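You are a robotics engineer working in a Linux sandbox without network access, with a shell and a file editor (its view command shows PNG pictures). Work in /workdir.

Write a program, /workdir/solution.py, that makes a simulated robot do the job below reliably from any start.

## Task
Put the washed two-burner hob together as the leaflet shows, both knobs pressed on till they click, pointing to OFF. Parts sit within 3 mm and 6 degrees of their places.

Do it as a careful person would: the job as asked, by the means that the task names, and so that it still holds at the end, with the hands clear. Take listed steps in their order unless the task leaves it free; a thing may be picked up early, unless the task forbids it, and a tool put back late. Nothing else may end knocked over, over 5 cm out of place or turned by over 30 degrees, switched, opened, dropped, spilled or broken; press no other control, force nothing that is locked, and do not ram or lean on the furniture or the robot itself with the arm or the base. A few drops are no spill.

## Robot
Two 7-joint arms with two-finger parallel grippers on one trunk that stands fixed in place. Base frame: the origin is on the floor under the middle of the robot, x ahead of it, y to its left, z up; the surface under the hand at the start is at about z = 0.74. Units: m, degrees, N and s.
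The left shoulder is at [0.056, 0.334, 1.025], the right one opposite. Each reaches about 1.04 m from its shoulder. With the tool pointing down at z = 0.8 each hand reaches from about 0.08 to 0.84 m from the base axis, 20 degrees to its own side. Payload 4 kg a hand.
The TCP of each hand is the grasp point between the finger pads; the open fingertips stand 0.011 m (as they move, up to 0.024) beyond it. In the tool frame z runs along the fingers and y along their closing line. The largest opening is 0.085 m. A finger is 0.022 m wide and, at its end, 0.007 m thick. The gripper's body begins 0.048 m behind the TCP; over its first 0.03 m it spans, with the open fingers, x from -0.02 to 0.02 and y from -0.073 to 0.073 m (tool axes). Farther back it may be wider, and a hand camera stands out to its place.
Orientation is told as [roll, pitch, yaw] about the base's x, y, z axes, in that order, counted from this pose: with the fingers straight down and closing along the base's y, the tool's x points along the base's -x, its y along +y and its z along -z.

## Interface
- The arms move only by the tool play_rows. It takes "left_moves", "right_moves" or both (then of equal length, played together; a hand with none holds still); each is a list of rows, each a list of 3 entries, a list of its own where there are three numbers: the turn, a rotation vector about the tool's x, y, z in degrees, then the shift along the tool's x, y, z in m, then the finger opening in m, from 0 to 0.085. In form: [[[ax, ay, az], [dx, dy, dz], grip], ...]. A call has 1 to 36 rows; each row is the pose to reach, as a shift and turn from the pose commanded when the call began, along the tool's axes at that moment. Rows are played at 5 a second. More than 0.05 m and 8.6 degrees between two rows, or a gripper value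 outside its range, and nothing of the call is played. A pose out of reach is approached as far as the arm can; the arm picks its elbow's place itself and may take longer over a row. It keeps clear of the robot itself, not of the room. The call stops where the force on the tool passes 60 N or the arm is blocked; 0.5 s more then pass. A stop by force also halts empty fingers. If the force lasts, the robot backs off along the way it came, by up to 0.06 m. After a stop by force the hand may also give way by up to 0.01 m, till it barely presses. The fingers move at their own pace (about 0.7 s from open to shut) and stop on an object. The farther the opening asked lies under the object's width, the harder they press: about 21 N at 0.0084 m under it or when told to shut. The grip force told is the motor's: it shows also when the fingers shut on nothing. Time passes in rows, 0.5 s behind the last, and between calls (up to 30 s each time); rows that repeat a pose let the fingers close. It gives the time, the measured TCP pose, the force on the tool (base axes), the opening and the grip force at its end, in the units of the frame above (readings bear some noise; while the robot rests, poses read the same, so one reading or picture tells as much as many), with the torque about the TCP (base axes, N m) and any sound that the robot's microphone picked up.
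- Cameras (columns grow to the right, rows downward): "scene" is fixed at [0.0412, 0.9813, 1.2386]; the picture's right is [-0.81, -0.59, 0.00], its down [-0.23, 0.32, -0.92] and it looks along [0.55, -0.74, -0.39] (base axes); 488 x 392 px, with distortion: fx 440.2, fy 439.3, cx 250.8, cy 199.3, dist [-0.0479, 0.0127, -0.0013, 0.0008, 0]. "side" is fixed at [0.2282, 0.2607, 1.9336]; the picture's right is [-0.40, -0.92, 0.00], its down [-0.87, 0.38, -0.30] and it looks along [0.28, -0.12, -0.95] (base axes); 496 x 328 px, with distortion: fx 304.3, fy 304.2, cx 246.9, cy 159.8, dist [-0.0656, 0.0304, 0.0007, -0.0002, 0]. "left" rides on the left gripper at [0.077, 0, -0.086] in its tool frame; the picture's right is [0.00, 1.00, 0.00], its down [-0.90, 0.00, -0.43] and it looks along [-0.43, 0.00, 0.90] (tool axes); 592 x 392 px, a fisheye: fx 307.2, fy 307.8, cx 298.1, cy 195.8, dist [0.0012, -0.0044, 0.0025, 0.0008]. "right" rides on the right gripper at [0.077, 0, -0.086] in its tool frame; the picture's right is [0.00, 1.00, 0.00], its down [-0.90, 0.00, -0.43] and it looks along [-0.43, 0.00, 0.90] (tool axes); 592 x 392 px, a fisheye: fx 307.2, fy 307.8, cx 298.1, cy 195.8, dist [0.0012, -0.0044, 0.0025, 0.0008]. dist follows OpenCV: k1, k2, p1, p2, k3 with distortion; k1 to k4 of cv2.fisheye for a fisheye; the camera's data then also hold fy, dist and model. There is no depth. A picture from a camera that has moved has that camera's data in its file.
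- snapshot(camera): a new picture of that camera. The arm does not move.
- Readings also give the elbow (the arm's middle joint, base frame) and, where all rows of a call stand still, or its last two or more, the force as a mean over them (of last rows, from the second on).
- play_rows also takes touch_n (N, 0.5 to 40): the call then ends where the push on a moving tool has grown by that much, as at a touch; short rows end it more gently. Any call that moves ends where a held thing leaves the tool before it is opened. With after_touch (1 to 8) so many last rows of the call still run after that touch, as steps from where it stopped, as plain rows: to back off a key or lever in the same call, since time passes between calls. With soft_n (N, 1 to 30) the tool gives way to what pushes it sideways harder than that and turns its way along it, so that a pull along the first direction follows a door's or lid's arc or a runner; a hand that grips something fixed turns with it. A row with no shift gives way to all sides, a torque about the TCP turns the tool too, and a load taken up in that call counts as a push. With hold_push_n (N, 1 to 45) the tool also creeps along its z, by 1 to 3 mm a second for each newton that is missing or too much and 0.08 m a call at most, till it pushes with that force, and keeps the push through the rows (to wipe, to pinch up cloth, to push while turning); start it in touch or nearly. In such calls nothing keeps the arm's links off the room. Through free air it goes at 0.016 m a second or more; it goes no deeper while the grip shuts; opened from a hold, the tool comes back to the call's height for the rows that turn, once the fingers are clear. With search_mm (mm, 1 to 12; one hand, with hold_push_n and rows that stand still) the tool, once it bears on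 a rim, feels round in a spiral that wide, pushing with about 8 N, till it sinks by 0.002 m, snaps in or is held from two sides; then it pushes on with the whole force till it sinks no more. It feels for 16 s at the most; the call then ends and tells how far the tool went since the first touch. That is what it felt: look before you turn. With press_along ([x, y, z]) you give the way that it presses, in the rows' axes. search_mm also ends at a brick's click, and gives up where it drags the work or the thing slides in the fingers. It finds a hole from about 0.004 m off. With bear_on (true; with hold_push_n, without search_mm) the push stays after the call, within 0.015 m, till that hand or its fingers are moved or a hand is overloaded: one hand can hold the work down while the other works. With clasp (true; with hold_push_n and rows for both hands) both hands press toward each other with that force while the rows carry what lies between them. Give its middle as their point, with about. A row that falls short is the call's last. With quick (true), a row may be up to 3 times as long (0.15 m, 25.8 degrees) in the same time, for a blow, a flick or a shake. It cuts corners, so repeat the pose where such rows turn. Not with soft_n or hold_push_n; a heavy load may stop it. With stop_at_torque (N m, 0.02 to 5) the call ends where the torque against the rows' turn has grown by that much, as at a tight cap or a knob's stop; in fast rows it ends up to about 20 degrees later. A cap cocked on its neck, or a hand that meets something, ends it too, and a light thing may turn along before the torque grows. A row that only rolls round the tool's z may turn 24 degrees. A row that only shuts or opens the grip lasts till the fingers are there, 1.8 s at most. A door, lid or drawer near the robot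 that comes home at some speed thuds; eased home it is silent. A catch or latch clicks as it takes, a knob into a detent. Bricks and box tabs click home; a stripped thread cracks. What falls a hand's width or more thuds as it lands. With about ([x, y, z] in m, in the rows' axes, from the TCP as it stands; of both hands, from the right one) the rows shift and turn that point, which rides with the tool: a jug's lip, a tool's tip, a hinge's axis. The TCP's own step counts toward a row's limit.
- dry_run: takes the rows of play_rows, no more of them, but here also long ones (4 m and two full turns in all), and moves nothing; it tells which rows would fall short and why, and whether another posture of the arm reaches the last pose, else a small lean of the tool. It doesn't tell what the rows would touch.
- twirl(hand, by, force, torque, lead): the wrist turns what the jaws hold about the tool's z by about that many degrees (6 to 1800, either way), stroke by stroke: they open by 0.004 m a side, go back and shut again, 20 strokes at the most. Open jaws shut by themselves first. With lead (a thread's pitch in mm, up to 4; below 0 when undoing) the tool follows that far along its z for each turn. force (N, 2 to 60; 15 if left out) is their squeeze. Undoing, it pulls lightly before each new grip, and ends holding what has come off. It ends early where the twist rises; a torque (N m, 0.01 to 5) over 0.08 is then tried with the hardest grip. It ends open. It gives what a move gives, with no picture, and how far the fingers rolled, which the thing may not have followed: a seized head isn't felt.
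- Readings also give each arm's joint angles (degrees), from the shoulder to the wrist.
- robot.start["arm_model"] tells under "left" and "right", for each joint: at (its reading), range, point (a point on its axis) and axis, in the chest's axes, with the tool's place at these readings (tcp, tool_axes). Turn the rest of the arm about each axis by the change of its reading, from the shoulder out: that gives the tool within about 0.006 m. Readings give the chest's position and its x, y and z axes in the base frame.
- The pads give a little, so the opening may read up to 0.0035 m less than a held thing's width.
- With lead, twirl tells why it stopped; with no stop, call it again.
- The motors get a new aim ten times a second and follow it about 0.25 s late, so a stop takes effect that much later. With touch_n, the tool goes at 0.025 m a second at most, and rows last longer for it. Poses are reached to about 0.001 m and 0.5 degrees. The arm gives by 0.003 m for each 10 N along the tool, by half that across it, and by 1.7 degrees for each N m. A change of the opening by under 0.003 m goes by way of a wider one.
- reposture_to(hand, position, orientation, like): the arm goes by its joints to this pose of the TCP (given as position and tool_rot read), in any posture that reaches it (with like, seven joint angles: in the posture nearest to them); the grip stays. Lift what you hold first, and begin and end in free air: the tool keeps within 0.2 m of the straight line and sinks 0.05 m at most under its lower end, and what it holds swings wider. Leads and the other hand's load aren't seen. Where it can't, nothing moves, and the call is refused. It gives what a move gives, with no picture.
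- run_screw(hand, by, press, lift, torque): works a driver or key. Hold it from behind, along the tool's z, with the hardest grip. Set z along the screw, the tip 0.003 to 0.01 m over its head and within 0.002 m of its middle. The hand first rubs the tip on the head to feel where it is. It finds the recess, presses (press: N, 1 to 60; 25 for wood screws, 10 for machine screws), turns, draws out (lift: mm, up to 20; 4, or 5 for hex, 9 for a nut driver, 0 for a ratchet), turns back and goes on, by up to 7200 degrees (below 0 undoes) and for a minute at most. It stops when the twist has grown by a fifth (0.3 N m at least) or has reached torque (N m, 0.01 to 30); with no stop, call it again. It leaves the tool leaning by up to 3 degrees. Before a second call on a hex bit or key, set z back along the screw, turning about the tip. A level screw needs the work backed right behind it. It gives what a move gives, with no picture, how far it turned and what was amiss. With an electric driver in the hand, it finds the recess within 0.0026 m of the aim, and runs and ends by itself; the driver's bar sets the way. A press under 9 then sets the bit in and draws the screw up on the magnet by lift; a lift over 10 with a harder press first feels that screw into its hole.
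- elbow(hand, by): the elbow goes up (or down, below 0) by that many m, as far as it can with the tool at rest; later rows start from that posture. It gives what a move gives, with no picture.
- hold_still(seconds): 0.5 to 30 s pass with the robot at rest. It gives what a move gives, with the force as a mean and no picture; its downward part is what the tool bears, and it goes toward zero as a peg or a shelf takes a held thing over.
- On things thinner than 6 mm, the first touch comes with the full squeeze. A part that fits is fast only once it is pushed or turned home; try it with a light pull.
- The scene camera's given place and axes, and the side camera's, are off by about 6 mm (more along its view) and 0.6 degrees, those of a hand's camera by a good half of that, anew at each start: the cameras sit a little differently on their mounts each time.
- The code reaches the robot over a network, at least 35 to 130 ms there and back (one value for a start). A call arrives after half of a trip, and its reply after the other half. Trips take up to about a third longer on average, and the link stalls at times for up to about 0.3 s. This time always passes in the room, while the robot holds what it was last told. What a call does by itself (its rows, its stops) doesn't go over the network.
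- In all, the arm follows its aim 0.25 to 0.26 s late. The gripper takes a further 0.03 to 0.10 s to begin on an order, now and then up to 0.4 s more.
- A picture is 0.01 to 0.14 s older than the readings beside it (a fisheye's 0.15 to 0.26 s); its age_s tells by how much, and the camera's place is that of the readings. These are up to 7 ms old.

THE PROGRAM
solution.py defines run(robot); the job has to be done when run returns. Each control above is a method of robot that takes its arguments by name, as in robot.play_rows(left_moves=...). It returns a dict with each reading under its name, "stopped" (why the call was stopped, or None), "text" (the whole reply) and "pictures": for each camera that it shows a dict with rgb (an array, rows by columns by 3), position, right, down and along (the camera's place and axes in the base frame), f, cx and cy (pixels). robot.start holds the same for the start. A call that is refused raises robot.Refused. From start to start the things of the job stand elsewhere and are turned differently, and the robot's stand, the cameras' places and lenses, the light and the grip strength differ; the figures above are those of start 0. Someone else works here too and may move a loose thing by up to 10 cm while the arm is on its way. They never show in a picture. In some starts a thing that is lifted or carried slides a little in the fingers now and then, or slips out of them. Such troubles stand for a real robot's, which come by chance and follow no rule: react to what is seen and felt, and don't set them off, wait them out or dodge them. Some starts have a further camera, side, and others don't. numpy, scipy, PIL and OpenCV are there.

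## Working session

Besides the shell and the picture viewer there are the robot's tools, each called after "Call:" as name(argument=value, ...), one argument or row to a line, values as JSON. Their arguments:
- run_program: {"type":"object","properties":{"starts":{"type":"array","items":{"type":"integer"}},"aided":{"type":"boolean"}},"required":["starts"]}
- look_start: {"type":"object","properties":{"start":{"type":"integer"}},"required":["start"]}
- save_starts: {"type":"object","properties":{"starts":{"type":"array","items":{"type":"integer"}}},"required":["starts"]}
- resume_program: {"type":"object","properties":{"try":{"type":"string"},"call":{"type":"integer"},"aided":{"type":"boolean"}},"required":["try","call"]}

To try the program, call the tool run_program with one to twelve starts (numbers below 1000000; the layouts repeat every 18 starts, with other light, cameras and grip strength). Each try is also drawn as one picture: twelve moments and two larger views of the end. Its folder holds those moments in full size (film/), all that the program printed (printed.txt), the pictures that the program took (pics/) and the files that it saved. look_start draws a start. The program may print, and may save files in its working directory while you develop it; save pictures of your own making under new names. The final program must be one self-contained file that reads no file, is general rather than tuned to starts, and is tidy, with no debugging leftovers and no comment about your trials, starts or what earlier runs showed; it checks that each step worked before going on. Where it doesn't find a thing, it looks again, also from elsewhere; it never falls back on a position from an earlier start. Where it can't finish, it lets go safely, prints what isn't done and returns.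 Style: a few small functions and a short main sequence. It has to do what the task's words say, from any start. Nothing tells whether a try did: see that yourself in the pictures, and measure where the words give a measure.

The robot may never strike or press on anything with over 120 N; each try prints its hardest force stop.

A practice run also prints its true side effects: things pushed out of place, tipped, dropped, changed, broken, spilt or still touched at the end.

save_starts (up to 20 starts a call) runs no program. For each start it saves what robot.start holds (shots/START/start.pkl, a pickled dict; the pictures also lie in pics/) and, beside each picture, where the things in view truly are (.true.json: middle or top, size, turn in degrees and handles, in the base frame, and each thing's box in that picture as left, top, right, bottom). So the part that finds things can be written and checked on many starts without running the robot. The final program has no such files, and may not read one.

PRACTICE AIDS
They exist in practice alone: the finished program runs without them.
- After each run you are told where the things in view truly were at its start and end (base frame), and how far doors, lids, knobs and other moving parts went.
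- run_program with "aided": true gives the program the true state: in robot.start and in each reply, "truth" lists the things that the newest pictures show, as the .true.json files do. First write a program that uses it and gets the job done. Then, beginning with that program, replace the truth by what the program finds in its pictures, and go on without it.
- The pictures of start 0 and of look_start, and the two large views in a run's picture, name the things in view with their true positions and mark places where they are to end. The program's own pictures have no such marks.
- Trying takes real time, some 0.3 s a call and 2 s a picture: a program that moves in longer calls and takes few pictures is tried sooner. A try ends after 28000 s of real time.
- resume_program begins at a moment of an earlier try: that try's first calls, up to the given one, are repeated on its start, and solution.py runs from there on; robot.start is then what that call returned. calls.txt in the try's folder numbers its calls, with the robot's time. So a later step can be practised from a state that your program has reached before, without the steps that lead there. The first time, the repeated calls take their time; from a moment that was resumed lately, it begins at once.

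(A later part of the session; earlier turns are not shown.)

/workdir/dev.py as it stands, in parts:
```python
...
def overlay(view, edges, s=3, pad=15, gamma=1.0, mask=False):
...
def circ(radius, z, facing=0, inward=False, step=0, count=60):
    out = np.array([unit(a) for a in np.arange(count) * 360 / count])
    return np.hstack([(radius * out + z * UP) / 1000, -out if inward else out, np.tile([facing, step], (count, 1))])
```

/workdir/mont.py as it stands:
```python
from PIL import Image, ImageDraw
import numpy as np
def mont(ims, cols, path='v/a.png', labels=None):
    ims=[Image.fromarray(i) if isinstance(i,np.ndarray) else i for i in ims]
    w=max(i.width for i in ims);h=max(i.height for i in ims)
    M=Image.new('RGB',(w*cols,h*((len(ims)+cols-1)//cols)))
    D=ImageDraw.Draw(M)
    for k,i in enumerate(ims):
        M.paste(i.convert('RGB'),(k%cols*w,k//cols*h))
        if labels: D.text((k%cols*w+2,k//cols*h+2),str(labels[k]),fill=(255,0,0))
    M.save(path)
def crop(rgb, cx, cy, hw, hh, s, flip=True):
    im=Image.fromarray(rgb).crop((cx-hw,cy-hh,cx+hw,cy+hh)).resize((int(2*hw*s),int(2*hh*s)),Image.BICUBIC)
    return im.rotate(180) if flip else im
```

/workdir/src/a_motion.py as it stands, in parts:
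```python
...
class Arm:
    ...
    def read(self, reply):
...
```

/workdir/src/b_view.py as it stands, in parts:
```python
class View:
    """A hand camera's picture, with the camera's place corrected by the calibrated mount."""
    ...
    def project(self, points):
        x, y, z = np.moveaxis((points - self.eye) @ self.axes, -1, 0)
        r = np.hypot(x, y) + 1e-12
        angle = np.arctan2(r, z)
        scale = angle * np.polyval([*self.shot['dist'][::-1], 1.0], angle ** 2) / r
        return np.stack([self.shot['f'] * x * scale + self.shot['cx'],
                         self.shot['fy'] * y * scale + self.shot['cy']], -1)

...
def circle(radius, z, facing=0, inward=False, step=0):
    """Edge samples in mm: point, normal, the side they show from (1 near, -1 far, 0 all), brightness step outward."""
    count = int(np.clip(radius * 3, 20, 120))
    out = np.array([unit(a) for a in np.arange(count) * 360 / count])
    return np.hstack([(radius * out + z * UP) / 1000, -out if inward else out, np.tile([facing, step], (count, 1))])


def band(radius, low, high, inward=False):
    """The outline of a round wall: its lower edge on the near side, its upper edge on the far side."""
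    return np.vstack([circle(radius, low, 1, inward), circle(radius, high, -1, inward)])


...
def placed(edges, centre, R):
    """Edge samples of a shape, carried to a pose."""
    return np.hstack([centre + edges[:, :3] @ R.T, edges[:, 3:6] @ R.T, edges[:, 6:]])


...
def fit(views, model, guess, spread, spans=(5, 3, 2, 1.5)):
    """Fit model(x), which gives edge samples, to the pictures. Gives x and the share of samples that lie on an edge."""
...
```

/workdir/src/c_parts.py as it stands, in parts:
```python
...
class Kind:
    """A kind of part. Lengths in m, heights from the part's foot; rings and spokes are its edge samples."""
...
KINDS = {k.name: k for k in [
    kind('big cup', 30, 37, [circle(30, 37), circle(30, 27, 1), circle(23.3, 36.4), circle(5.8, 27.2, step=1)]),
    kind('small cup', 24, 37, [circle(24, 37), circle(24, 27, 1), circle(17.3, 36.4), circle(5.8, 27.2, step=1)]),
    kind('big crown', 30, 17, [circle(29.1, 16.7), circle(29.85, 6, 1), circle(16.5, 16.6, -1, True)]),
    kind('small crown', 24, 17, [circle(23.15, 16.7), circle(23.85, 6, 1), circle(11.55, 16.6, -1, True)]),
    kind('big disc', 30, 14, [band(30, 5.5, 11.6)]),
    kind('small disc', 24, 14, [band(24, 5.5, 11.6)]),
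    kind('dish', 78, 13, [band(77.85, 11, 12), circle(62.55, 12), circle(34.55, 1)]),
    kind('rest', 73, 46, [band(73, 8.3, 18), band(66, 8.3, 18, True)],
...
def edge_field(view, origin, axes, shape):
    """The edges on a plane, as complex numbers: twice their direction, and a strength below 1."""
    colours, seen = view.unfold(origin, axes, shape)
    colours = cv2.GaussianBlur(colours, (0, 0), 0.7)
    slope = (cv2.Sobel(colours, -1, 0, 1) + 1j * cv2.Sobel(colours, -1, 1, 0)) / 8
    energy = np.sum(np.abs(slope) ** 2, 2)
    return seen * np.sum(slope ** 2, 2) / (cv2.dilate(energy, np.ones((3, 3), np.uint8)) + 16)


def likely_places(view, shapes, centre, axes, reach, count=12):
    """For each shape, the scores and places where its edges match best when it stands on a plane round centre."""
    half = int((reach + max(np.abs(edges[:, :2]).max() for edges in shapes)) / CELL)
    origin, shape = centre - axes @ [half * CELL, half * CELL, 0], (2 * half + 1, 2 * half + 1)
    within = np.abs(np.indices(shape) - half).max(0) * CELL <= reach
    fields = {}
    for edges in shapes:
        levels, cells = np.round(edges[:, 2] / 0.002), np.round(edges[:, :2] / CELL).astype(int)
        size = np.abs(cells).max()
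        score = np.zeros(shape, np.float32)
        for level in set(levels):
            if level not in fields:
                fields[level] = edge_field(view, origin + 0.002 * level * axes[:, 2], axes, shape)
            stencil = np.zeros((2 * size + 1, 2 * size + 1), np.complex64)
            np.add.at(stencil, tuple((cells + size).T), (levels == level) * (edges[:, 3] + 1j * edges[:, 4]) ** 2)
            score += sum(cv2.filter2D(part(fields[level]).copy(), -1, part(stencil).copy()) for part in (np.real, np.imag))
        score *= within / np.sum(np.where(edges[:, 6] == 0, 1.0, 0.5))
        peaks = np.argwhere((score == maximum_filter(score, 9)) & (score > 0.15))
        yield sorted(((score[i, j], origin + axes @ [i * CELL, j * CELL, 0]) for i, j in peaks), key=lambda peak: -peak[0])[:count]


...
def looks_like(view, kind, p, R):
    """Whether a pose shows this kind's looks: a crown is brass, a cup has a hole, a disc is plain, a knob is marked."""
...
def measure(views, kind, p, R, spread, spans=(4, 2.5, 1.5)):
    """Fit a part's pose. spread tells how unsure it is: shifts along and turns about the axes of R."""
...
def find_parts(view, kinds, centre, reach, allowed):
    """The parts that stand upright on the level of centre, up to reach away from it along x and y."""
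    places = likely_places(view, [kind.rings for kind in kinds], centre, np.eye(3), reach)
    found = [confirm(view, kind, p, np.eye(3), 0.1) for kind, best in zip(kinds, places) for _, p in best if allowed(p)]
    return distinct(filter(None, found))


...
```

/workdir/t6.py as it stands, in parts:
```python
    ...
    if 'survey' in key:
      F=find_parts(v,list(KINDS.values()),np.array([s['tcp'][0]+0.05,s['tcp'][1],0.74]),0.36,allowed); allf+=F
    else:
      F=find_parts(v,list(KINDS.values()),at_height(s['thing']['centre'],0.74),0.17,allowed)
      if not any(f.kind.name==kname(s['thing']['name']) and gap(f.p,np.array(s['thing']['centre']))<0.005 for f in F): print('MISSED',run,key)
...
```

```bash
cd /workdir && cat > t13.py <<'E'
exec(open('dev.py').read())
L=pickle.load(open('runs/012_start2/log.pkl','rb')); s=L[35]; v=View(s,s['mount']); k=KINDS['small disc']
for sc,p in next(likely_places(v,[k.rings],np.array([0.4,-0.267,0.74]),np.eye(3),0.15))[:3]:
    q=measure([v],k,p,np.eye(3),[0.003,0.003,0.001,0.1,0.1,5],(4,4,2.5,1.5)); print(sc,p*1000,looks_like(v,k,p,np.eye(3)),q.p*1000,q.share,looks_like(v,k,q.p,q.R))
    if sc>0.6: im0=overlay(v,placed(k.edges,q.p,q.R),s=500,pad=8)
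L=pickle.load(open('runs/013_start11/log.pkl','rb'))
s=L[27]; im=s['rgb']; 
s2=L[16]; v2=View(s2,s2['mount']); c=v2.project(np.array([[0.444,0.388,0.746]]))[0].astype(int)
mont([im0,crop(im,150,180,130,130,3,False),crop(s2['rgb'],c[0],c[1],130,130,3,False)],3)
E
python t13.py
```

```text
1.1504923 [ 397.  -262.5  740. ] True [ 397.99 -263.37  740.5 ] 0.4166666666666667 True
0.6531183 [ 542.5 -141.   740. ] True [ 543.25 -139.62  739.95] 0.4305555555555556 True
0.54581684 [ 527.5 -319.5  740. ] True [ 528.09 -318.8   740.24] 0.375 True
```

View /workdir/v/a.png

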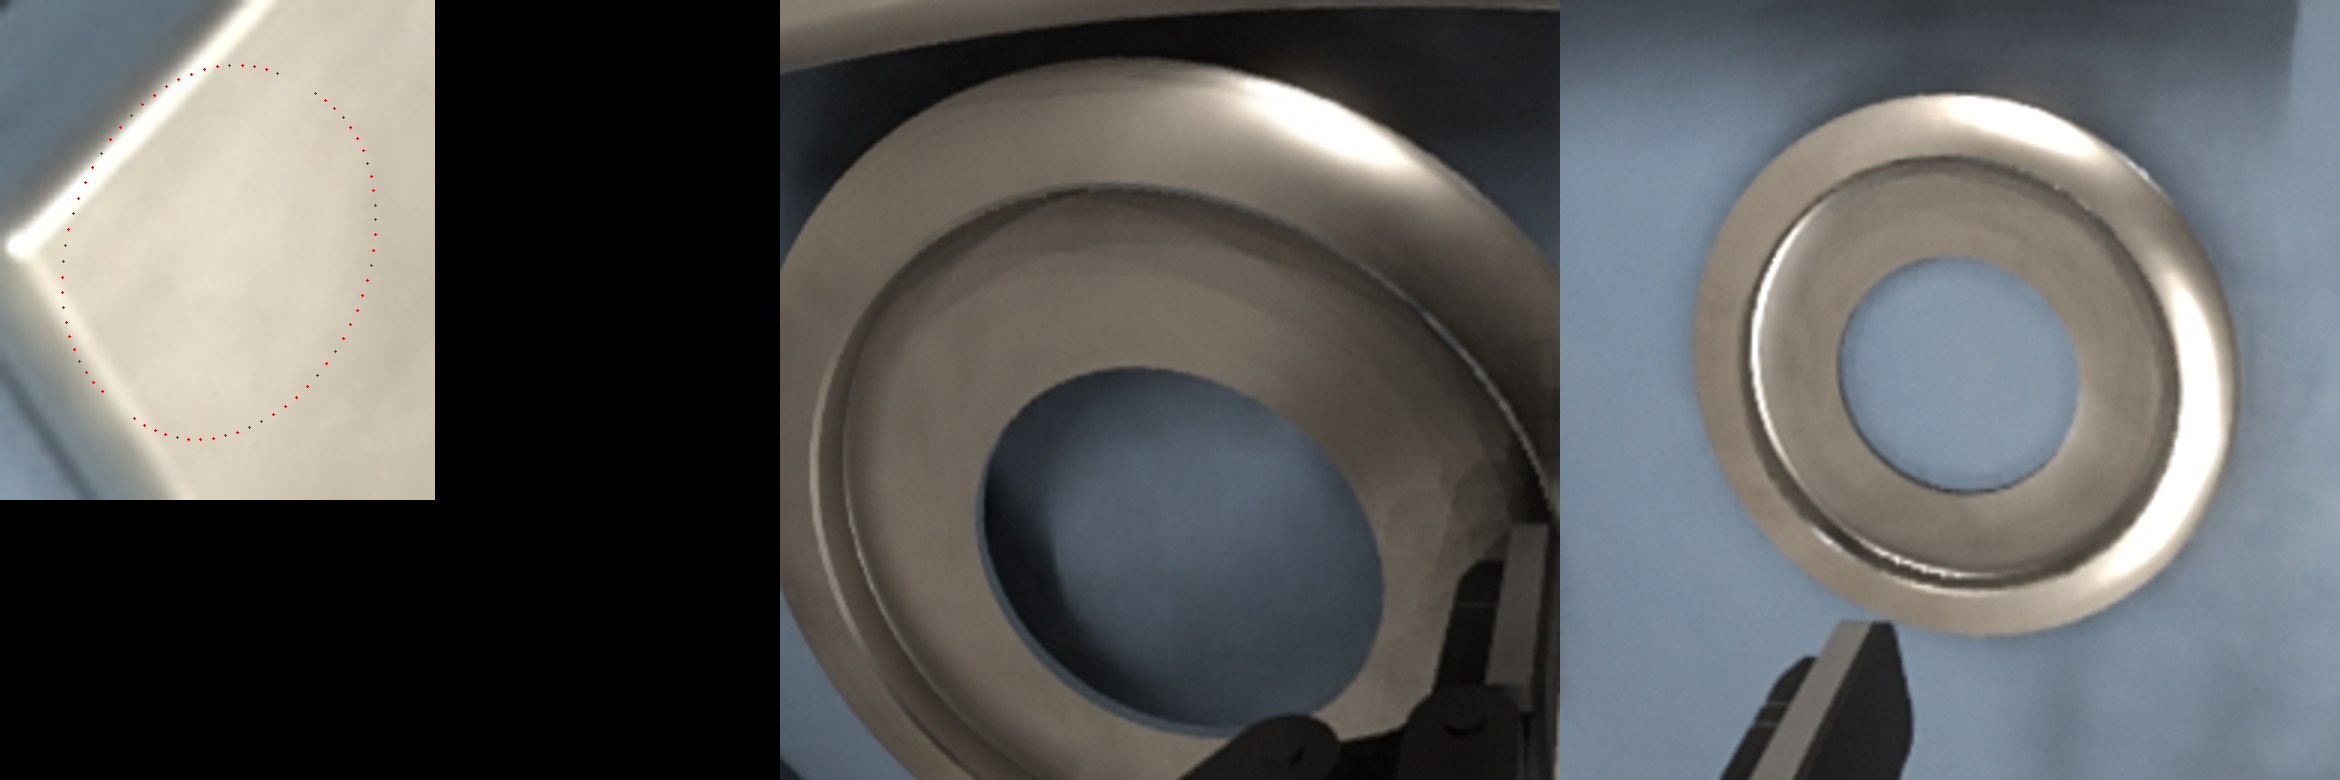

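```bash
cd /workdir && cat > t13.py <<'E'
exec(open('dev.py').read())
L=pickle.load(open('runs/012_start2/log.pkl','rb')); s=L[35]; v=View(s,s['mount']); k=KINDS['small disc']
ims=[overlay(v,placed(k.edges,np.array(p),np.eye(3)),s=400,pad=12) for p in ([0.397,-0.2625,0.74],[0.4005,-0.267,0.74])]
L=pickle.load(open('runs/013_start11/log.pkl','rb'))
m=[(77.85,11,1,0),(77.85,12,-1,0),(62.55,12,-1,1),(62.55,12.5,1,1),(62.5,5,1,1),(34.55,2,-1,1),(34.55,2,1,1),(34.55,0,1,1)]
ids=(21,22,27,28,36,37,42,43,17,20,23,26)
vs=[View(L[i-1],L[i-1]['mount']) for i in ids]
poses=[]
for i,v in zip(ids,vs):
    s=L[i-1]
    if 'part' in s: poses.append(s['part'][1:] if i!=21 else L[21]['part'][1:])
    else:
        q=find_parts(v,[KINDS['dish']],np.array([0.46,0.37,0.74]),0.1,lambda p:True)[0]; poses.append((q.p,q.R))
prm=np.array([[a[0],a[1]] for a in m],float)
def E(prm): return np.vstack([circ(r,z,a[2],bool(a[3]),count=100) for (r,z),a in zip(prm,m)])
for it in range(3):
    K=Kind('d','dish',0.078,0.013,E(prm),np.zeros((0,8)))
    P=[measure([v],K,p,R,[0.002,0.002,0.002,3,3,0.01],(4,3,2,1.5)) for v,(p,R) in zip(vs,poses)]
    poses=[(q.p,q.R) for q in P]; print([round(q.share,2) for q in P])
    vv=[]
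    for i,q in zip(ids,P):
        v=View(L[i-1],L[i-1]['mount']); v.eye=(v.eye-q.p)@q.R; v.axes=q.R.T@v.axes; vv.append(v)
    sp=np.full(prm.shape,0.4); sp[0]=0.02; sp[5,1]=0.02
    x,sh=fit(vv,lambda x:E(x.reshape(-1,2)),prm.ravel(),sp.ravel(),(3,2,1.5)); prm=x.reshape(-1,2); print(prm.round(2).tolist(),sh)
for j in (1,4,8): ims.append(overlay(vs[j],placed(E(prm),*poses[j]),s=640,pad=6))
mont(ims[2:]+ims[:2],3)
E
python t13.py
```

```text
[np.float64(0.47), np.float64(0.53), np.float64(0.72), np.float64(0.69), np.float64(0.7), np.float64(0.68), np.float64(0.65), np.float64(0.64), np.float64(0.81), np.float64(0.75), np.float64(0.81), np.float64(0.73)]
[[77.84, 11.0], [77.8, 12.01], [62.55, 12.04], [61.92, 13.24], [62.4, 5.12], [34.61, 2.01], [34.85, 2.64], [34.97, -0.46]] 0.7340614681229363
[np.float64(0.47), np.float64(0.5), np.float64(0.82), np.float64(0.82), np.float64(0.78), np.float64(0.75), np.float64(0.86), np.float64(0.86), np.float64(0.83), np.float64(0.79), np.float64(0.83), np.float64(0.81)]
[[77.84, 11.0], [77.86, 11.76], [62.6, 12.09], [61.47, 13.53], [62.54, 3.55], [34.64, 2.02], [34.95, 2.64], [35.02, -0.49]] 0.7885395537525355
[np.float64(0.4), np.float64(0.61), np.float64(0.87), np.float64(0.88), np.float64(0.85), np.float64(0.83), np.float64(0.86), np.float64(0.85), np.float64(0.84), np.float64(0.8), np.float64(0.84), np.float64(0.8)]
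[[77.85, 10.99], [77.87, 11.72], [62.61, 12.09], [61.31, 13.75], [62.43, 3.55], [34.68, 2.03], [35.0, 2.62], [35.06, -0.54]] 0.7959908652626237
```

View /workdir/v/a.png

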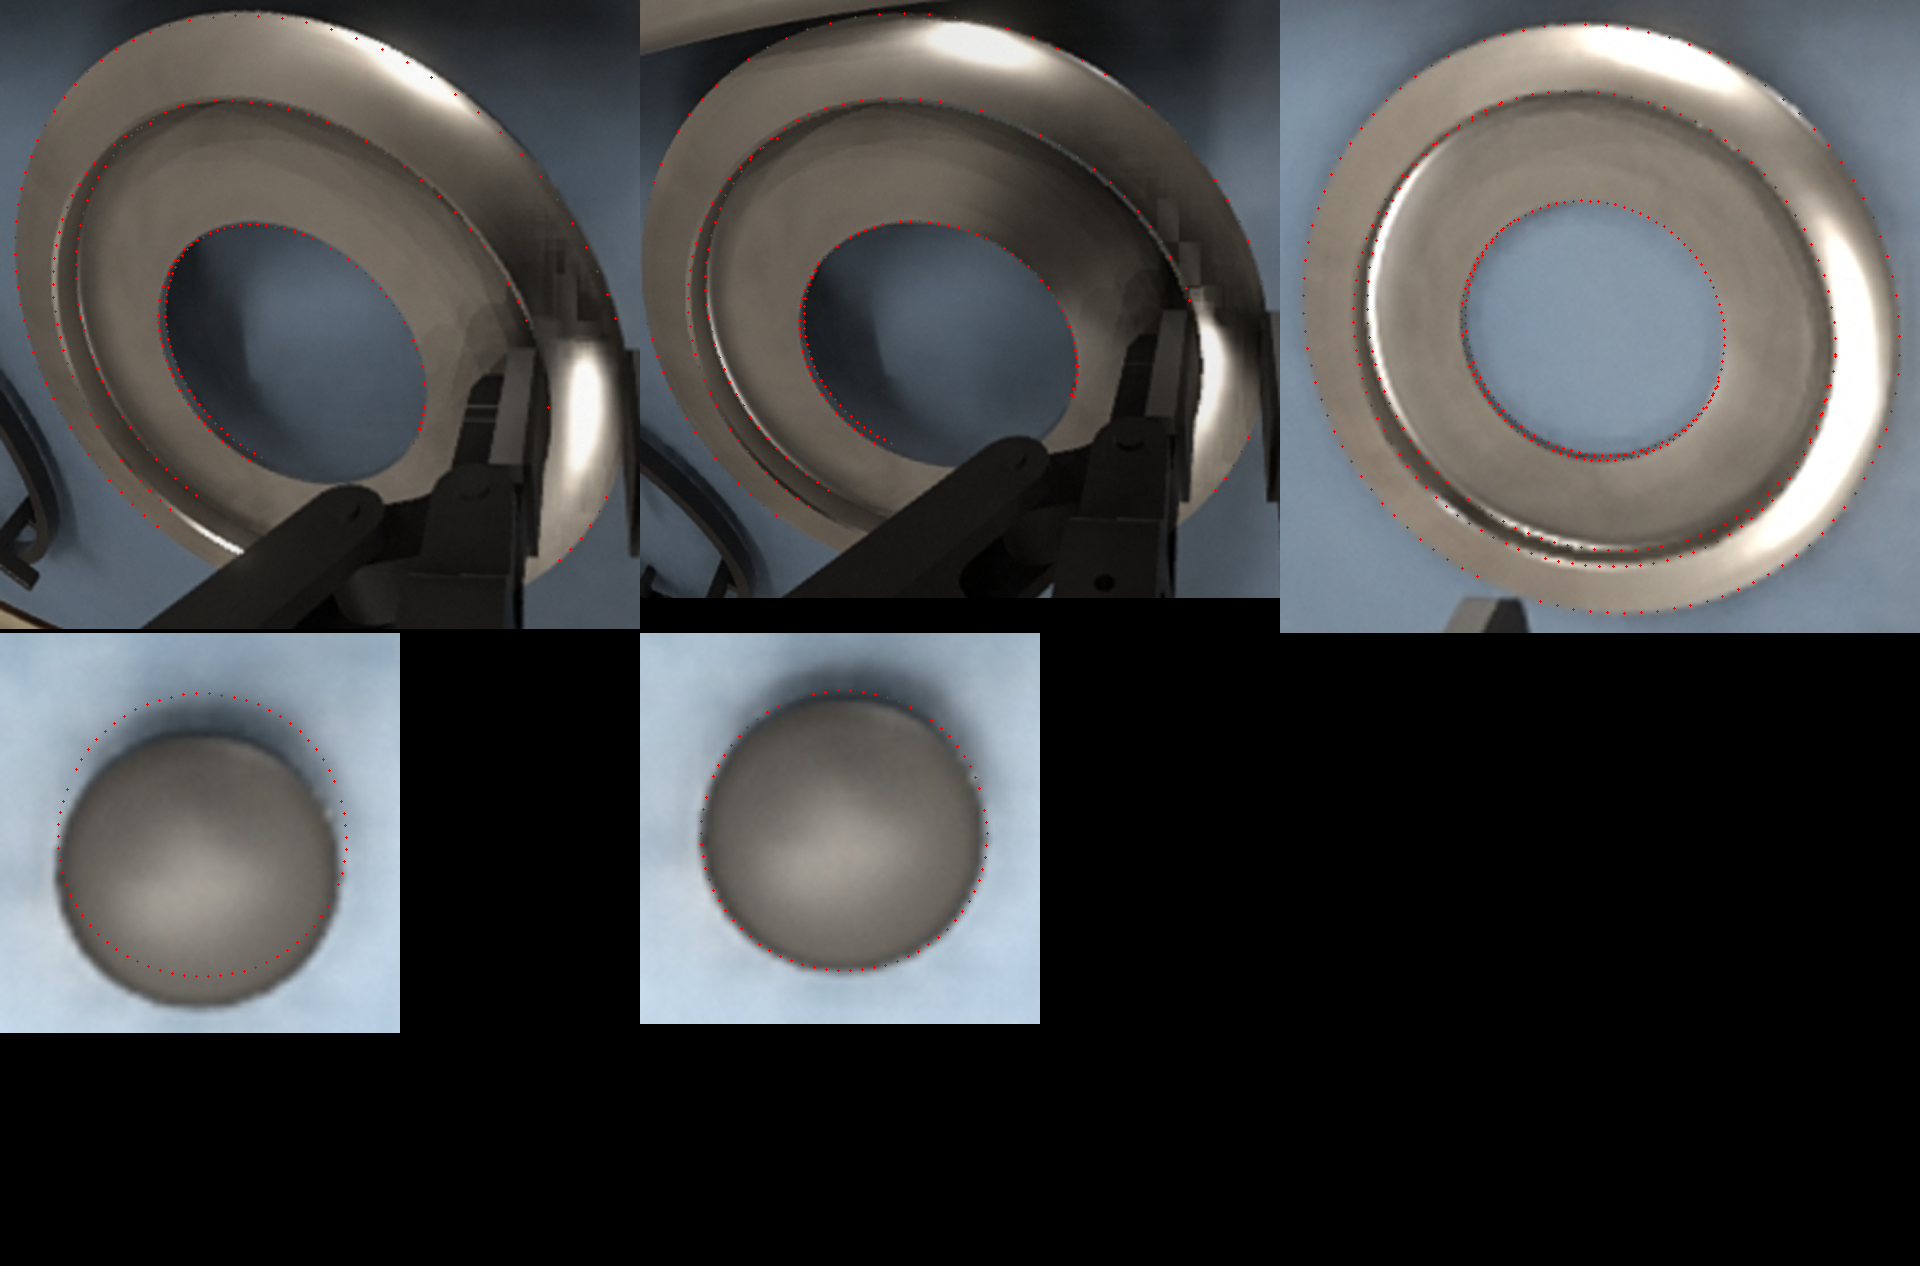

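```bash
cd /workdir && python - <<'E'
s=open('/workdir/src/c_parts.py').read()
s=s.replace("[band(77.85, 11, 12), circle(62.55, 12), circle(34.55, 1)]),","[band(77.85, 11, 11.7), circle(62.55, 12.1), circle(62.45, 3.5, 1, True),\n                          circle(34.95, 2.5), circle(35, -0.4, 1, True)]),")
s=s.replace("    return seen * np.sum(slope ** 2, 2) / (cv2.dilate(energy, np.ones((3, 3), np.uint8)) + 16)","    around = np.maximum(cv2.dilate(energy, np.ones((3, 3), np.uint8)), 2.5 * cv2.blur(energy, (7, 7)))\n    return seen * np.sum(slope ** 2, 2) / (around + 16)")
s=s.replace('"""The edges on a plane, as complex numbers: twice their direction, and a strength below 1."""','"""The edges on a plane, as complex numbers: twice their direction, and a sharpness below 1."""')
s=s.replace("maximum_filter(score, 9)) & (score > 0.15)","maximum_filter(score, 5)) & (score > 0.12)").replace("reach, count=12)","reach, count=16)")
open('/workdir/src/c_parts.py','w').write(s)
s=open('/workdir/t6.py').read()
s=s.replace("+0.05,s['tcp'][1],0.74]),0.36","+0.03,s['tcp'][1],0.74]),0.3").replace("0.74),0.17,","0.74),0.15,")
open('/workdir/t6.py','w').write(s)
E
python t12.py | tail -11; python t6.py
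```

```text
009_start6 [21.13  1.26 28.37] -0.044259260704267445 0.8780078887939453
[('dish', np.float64(0.8717201166180758)), ('small disc', np.float64(0.9166666666666666))]
21 (np.float64(0.75), np.float64(2.6), np.float64(0.1), np.float64(3.5986360773984867)) 1.4
22 (np.float64(0.76), np.float64(2.8), np.float64(0.2), np.float64(3.4868768614588106)) 1.7
27 (np.float64(0.79), np.float64(7.4), np.float64(0.2), np.float64(8.14928251250604)) 1.5
28 (np.float64(0.76), np.float64(7.4), np.float64(0.1), np.float64(8.258076290396833)) 1.5
36 (np.float64(0.75), np.float64(0.7), np.float64(0.2), np.float64(8.97179531873959)) 1.5
37 (np.float64(0.61), np.float64(1.5), np.float64(-0.2), np.float64(7.374983023901529)) 1.2
42 (np.float64(0.77), np.float64(17.9), np.float64(1.0), np.float64(5.019485564521115)) 1.6
43 (np.float64(0.69), np.float64(18.7), np.float64(3.4), np.float64(5.012716475693689)) 1.8
[0.65 0.22 0.81] 4.746442294392988 0.7265415549597856 5.010645389556885
008_start0 12 [] 81
false 008_start15 left_small flame crown_1_0 small cup 0.69 big cup 1
false 008_start15 right_survey1 small crown 0.59 big crown 8
008_start15 12 [] 88
false 009_start13 left_control knob_2_0 small crown 0.58 big crown 17
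009_start13 12 [] 92
009_start14 12 [] 92
009_start4 8 ['small cup', 'dish', 'small disc', 'rest'] 46
009_start6 12 [] 90
('big crown', False) 31 [[0.76, 0.86, 0.94], [0.41, 1.12, 2.22], [0.0, 0.0, 0.0]]
('big crown', True) 11 [[0.84, 0.9, 0.96], [0.64, 1.34, 2.69], [0.0, 0.0, 0.0]]
('big cup', False) 27 [[0.83, 0.9, 1.0], [0.9, 1.44, 2.13], [0.0, 0.0, 0.0]]
('big cup', True) 11 [[0.82, 0.93, 1.0], [0.81, 1.51, 2.32], [0.0, 0.0, 0.0]]
('big disc', False) 24 [[0.91, 0.99, 1.0], [0.26, 1.67, 2.98], [0.0, 0.0, 0.0]]
('big disc', True) 12 [[0.91, 0.99, 1.0], [0.69, 1.99, 3.25], [0.0, 0.0, 0.0]]
('dish', False) 35 [[0.59, 0.8, 0.93], [0.33, 0.81, 2.05], [0.0, 0.0, 0.0]]
('dish', True) 30 [[0.73, 0.86, 0.93], [0.13, 0.9, 2.49], [0.0, 0.0, 0.0]]
('knob', False) 67 [[0.82, 0.92, 0.99], [0.2, 1.47, 2.56], [-3.14, -0.0, 2.97]]
('knob', True) 22 [[0.79, 0.92, 0.99], [0.13, 1.43, 2.53], [-3.14, 0.55, 4.9]]
('rest', False) 21 [[0.81, 0.86, 0.92], [0.61, 1.33, 3.0], [-0.66, 0.18, 0.58]]
('rest', True) 23 [[0.81, 0.87, 0.92], [0.92, 1.96, 3.11], [-0.56, 0.02, 0.47]]
('small crown', False) 36 [[0.74, 0.93, 1.0], [0.73, 1.31, 1.89], [0.0, 0.0, 0.0]]
('small crown', True) 12 [[0.8, 0.97, 1.0], [0.57, 1.43, 2.27], [0.0, 0.0, 0.0]]
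('small cup', False) 26 [[0.79, 0.89, 0.97], [0.21, 0.92, 1.72], [0.0, 0.0, 0.0]]
('small cup', True) 10 [[0.86, 0.93, 1.0], [0.49, 0.84, 2.34], [0.0, 0.0, 0.0]]
('small disc', False) 18 [[0.9, 0.97, 1.0], [0.39, 0.8, 1.59], [0.0, 0.0, 0.0]]
('small disc', True) 10 [[0.92, 0.99, 1.0], [0.56, 0.94, 1.62], [0.0, 0.0, 0.0]]
```

```bash
cd /workdir && ls && cat build.sh && wc -l src/*.py && cat src/a_motion.py
```

```text
G.pkl
build.sh
cal.pkl
cam.py
collect_main.py
dev.py
exp1.py
lib0.py
lib1.py
mont.py
ov.py
pics
runs
shots
solution.py
src
start0
t1.py
t10.py
t11.py
t12.py
t13.py
t2.py
t3.py
t4.py
t5.py
t6.py
t7.py
t8.py
t9.py
v
#!/bin/bash
cd /workdir
if [ "$1" = final ]; then cat src/*.py | grep -v '# DEBUG' > solution.py; else cat src/*.py > solution.py; fi
python -c "import ast;ast.parse(open('solution.py').read())" && wc -l solution.py
  197 src/a_motion.py
  134 src/b_view.py
  166 src/c_parts.py
   65 src/d_hob.py
   93 src/e_plan.py
  190 src/f_job.py
  845 total
import pickle  # DEBUG
from dataclasses import dataclass
import cv2
import numpy as np
from scipy.ndimage import gaussian_filter1d, map_coordinates, maximum_filter
from scipy.optimize import least_squares
from scipy.spatial.transform import Rotation

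UP = np.array([0.0, 0.0, 1.0])
TOOL_DOWN = np.diag([-1.0, 1.0, -1.0])
OPEN = 0.085
CAMERA_IN_TOOL = np.array([0.077, 0.0, -0.086])
TOOL_LENGTH = 0.31
WRIST_REACH = 0.712
CELL = 0.0015
TABLE = 0.74
HOB_HEIGHT = 0.066
WELL = np.array([0.0, 0.135, 0.0])
STEM = np.array([-0.134, 0.05, 0.0])
CLEAR = 0.055

LOG, ERR, TAG, NOW, TRUTH = [], [], [''], [0], [None]  # DEBUG
def note(*a): print(f'[{NOW[0]:.0f}s #{len(LOG)}]', *[np.array2string(x, precision=3 if 0 < np.abs(x).max() < 1.5 else 1, suppress_small=True) if isinstance(x, np.ndarray) else round(float(x), 3) if isinstance(x, (float, np.floating)) else x for x in a])  # DEBUG


class Trouble(Exception):
    """A step did not go as it should."""


def wrap(degrees):
    return (degrees + 180.0) % 360.0 - 180.0


def heading(v):
    return np.degrees(np.arctan2(v[1], v[0]))


def unit(degrees):
    return np.array([np.cos(np.radians(degrees)), np.sin(np.radians(degrees)), 0.0])


def turn(axis, degrees):
    return Rotation.from_rotvec(np.asarray(axis) * degrees, degrees=True).as_matrix()


def slant(R):
    """The angle between the z axis of R and the vertical."""
    return np.degrees(np.arctan2(np.hypot(R[0, 2], R[1, 2]), R[2, 2]))


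def tool_axes(yaw, lean_x=0.0, lean_y=0.0):
    """The tool's axes when it is yawed about the vertical and then leant over about a level axis."""
    return turn([lean_x, lean_y, 0.0], 1.0) @ turn(UP, yaw) @ TOOL_DOWN


def yaw_and_lean(R):
    """The inverse of tool_axes."""
    axis = np.array([R[1, 2], -R[0, 2]])
    lean = axis / max(np.linalg.norm(axis), 1e-9) * slant(-R)
    return np.array([heading([R[1, 1] - R[0, 0], -R[0, 1] - R[1, 0]]), *lean])


def at_height(p, z):
    return np.array([p[0], p[1], z])


def fingertip(opening):
    """How far the fingertips stand beyond the TCP."""
    return np.interp(opening, [0.015, 0.03, 0.045, 0.06, 0.085], [0.0242, 0.0236, 0.0219, 0.0189, 0.011])


class Arm:
    """One arm. p and R are the measured pose; aim_p and aim_R the pose last commanded."""

    def __init__(self, robot, name):
        self.robot, self.name = robot, name
        self.side = 1 if name == 'left' else -1
        self.shoulder = np.array(robot.start['chest position']) + robot.start['arm_model'][name]['point'][1]
        self.grip = OPEN
        self.mount, self.hob, self.parked = np.zeros(6), None, False
        self.read(robot.start)
        self.aim_p, self.aim_R, self.doubt = self.p, self.R, 0.3

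    def read(self, reply):
        self.reply = reply
        NOW[0] = reply['time_s']  # DEBUG
        if reply.get('heard'): note('HEARD', reply.get('heard'))  # DEBUG
        if reply.get('truth'): TRUTH[0] = reply['truth']  # DEBUG
        self.p = np.array(reply[self.name + '_position'], float)
        self.R = Rotation.from_euler('xyz', reply[self.name + '_tool_rot'], degrees=True).as_matrix() @ TOOL_DOWN
        self.width = reply[self.name + '_gripper_width']
        self.force = np.array(reply[self.name + '_force'], float)
        return reply

    def bearing(self, p):
        return heading(np.asarray(p)[:2] - self.shoulder[:2])

    def wrist_turn(self, p, R):
        """The tool's yaw counted from the arm's own bearing, in the sense in which the wrist is free."""
        return (self.side * (yaw_and_lean(R)[0] - self.bearing(p)) + 40) % 360 - 40

    def strain(self, p, R):
        """How near a pose is to the arm's limits: 0 when at ease, infinite when out of reach."""
        wrist = p - TOOL_LENGTH * R[:, 2] - self.shoulder
        twist = self.wrist_turn(p, R)
        margins = np.array([(WRIST_REACH - np.linalg.norm(wrist)) / 0.03, (np.hypot(*wrist[:2]) - 0.24) / 0.06,
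                            (twist + 15) / 30, (295 - twist) / 30])
        return np.inf if margins.min() < 0 else 3 * np.sum(np.maximum(1 - margins, 0) ** 2)

    def angles(self, p, R):
        return np.array([self.bearing(p) + self.side * self.wrist_turn(p, R), *yaw_and_lean(R)[1:]])

    def play(self, poses, **options):
        """Play poses given in the base frame, and keep track of the commanded pose."""
        rows = [[Rotation.from_matrix(self.aim_R.T @ R).as_rotvec(degrees=True).tolist(),
                 (self.aim_R.T @ (p - self.aim_p)).tolist(), self.grip] for p, R in poses]
        reply = self.read(self.robot.play_rows(**{self.name + '_moves': rows}, **options))
        if reply['stopped'] and 'touch_n' not in options: note('STOP', reply['stopped'])  # DEBUG
        self.parked = False
        way = poses[-1][0] - self.aim_p
        length = np.linalg.norm(way)
        if reply['stopped'] and length > 1e-6:
            way = way * ((self.p - self.aim_p) @ way) / length ** 2
            self.doubt += 0.3
        self.aim_p, self.aim_R = self.aim_p + way, poses[-1][1]
        askew = Rotation.from_matrix(self.R @ self.aim_R.T).as_rotvec()
        ERR.append((self.name, reply['time_s'], length, bool(reply['stopped']), self.p, self.p - self.aim_p, np.degrees(askew), reply[self.name + '_joint angles']))  # DEBUG
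        if np.linalg.norm(self.p - self.aim_p) > 0.008 or np.linalg.norm(askew) > 0.03 or 'hold_push_n' in options:
            if 'hold_push_n' not in options: note('resync', self.name, (self.p - self.aim_p) * 1000, np.degrees(askew), reply['stopped'])  # DEBUG
            self.aim_p, self.aim_R, self.doubt = self.p, self.R, 1.0
        elif length > 0.01 and not reply['stopped'] and 0:
            gain = self.doubt / (self.doubt + 1)
            self.aim_p = self.aim_p + gain * (self.p - self.aim_p)
            self.aim_R = Rotation.from_rotvec(gain * askew).as_matrix() @ self.aim_R
            self.doubt = self.doubt * (1 - gain) + 0.005
        return reply['stopped']

    def glide(self, p, R=None, step=0.04, **options):
        """Go straight to a pose; tell why the arm stopped early, if it did."""
        p, R = np.asarray(p, float), self.aim_R if R is None else R
        for _ in range(12):
            p0, a0, a1 = self.aim_p, self.angles(self.aim_p, self.aim_R), self.angles(p, R)
            count = int(max(np.linalg.norm(p - p0) / step, np.linalg.norm(a1 - a0) / 7.5)) + 1
            poses = [(p0 + (p - p0) * t, tool_axes(*(a0 + (a1 - a0) * t)))
                     for t in np.arange(1, min(count, 20) + 1) / count]
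            stopped = self.play(poses, **options)
            if stopped or count <= 20:
                return stopped
        return 'out of reach'

    def move(self, p, R=None, **options):
        """Go straight to a pose through free air, and make sure of being there."""
        R = self.aim_R if R is None else R
        stopped = self.glide(p, R, **options)
        if stopped or np.linalg.norm(self.p - p) > 0.008 or Rotation.from_matrix(self.R @ R.T).magnitude() > 0.04:
            raise Trouble(f'the {self.name} arm did not get to {np.round(p, 3)}: {stopped or "out of reach"}')

    def travel(self, p, R, height, **options):
        """Go up to a safe height, across, and down to a pose."""
        if self.aim_p[2] < height - 0.004:
            self.move(at_height(self.aim_p, height), **options)
        self.move(at_height(p, max(height, p[2])), R, **options)
        if p[2] < height:
            self.move(p, R, **options)

    def park(self):
        """Go to the arm's own side, out of the other's way, and into its usual posture."""
        self.grip = OPEN
        self.glide(np.array([min(self.aim_p[0], 0.6), self.aim_p[1], max(self.aim_p[2], 1.0)]))
        self.aim_p, self.aim_R = np.array([0.33, self.side * 0.5, 1.05]), tool_axes(self.side * 90)
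        self.read(self.robot.reposture_to(hand=self.name, position=self.aim_p.tolist(),
                                          orientation=[0, 0, self.side * 90], like=[-80, 8, -58, 102, 6, 74, 112]))
        self.doubt, self.parked = 0.0, True

    def set_grip(self, opening):
        self.grip = float(np.clip(opening, 0, OPEN))
        self.play([(self.aim_p, self.aim_R)])

    def picture(self):
        self.read(self.robot.hold_still(seconds=0.5))
        shot = self.robot.snapshot(camera=self.name)['pictures'][self.name]
        shot.update(tcp=self.p, R=self.R, width=self.width, arm=self.name)
        LOG.append(dict(shot, mount=self.mount, tag=TAG[0], t=self.reply['time_s']))  # DEBUG
        return shot

    def look(self):
        return View(self.picture(), self.mount)

    def viewpoint(self, target, twist, lean, distance):
        """The pose that shows a point above the fingers, with the wrist turned, leaning outward at least by lean."""
        out = self.bearing(target)
        for lean in range(lean, 50, 5):
            R = turn(unit(out - 90), lean) @ tool_axes(out + self.side * twist)
            p = target - R @ (CAMERA_IN_TOOL + distance * np.array([-0.31, 0.0, 0.95]))
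            if self.strain(p, R) < 2:
                break
        return p, R
```

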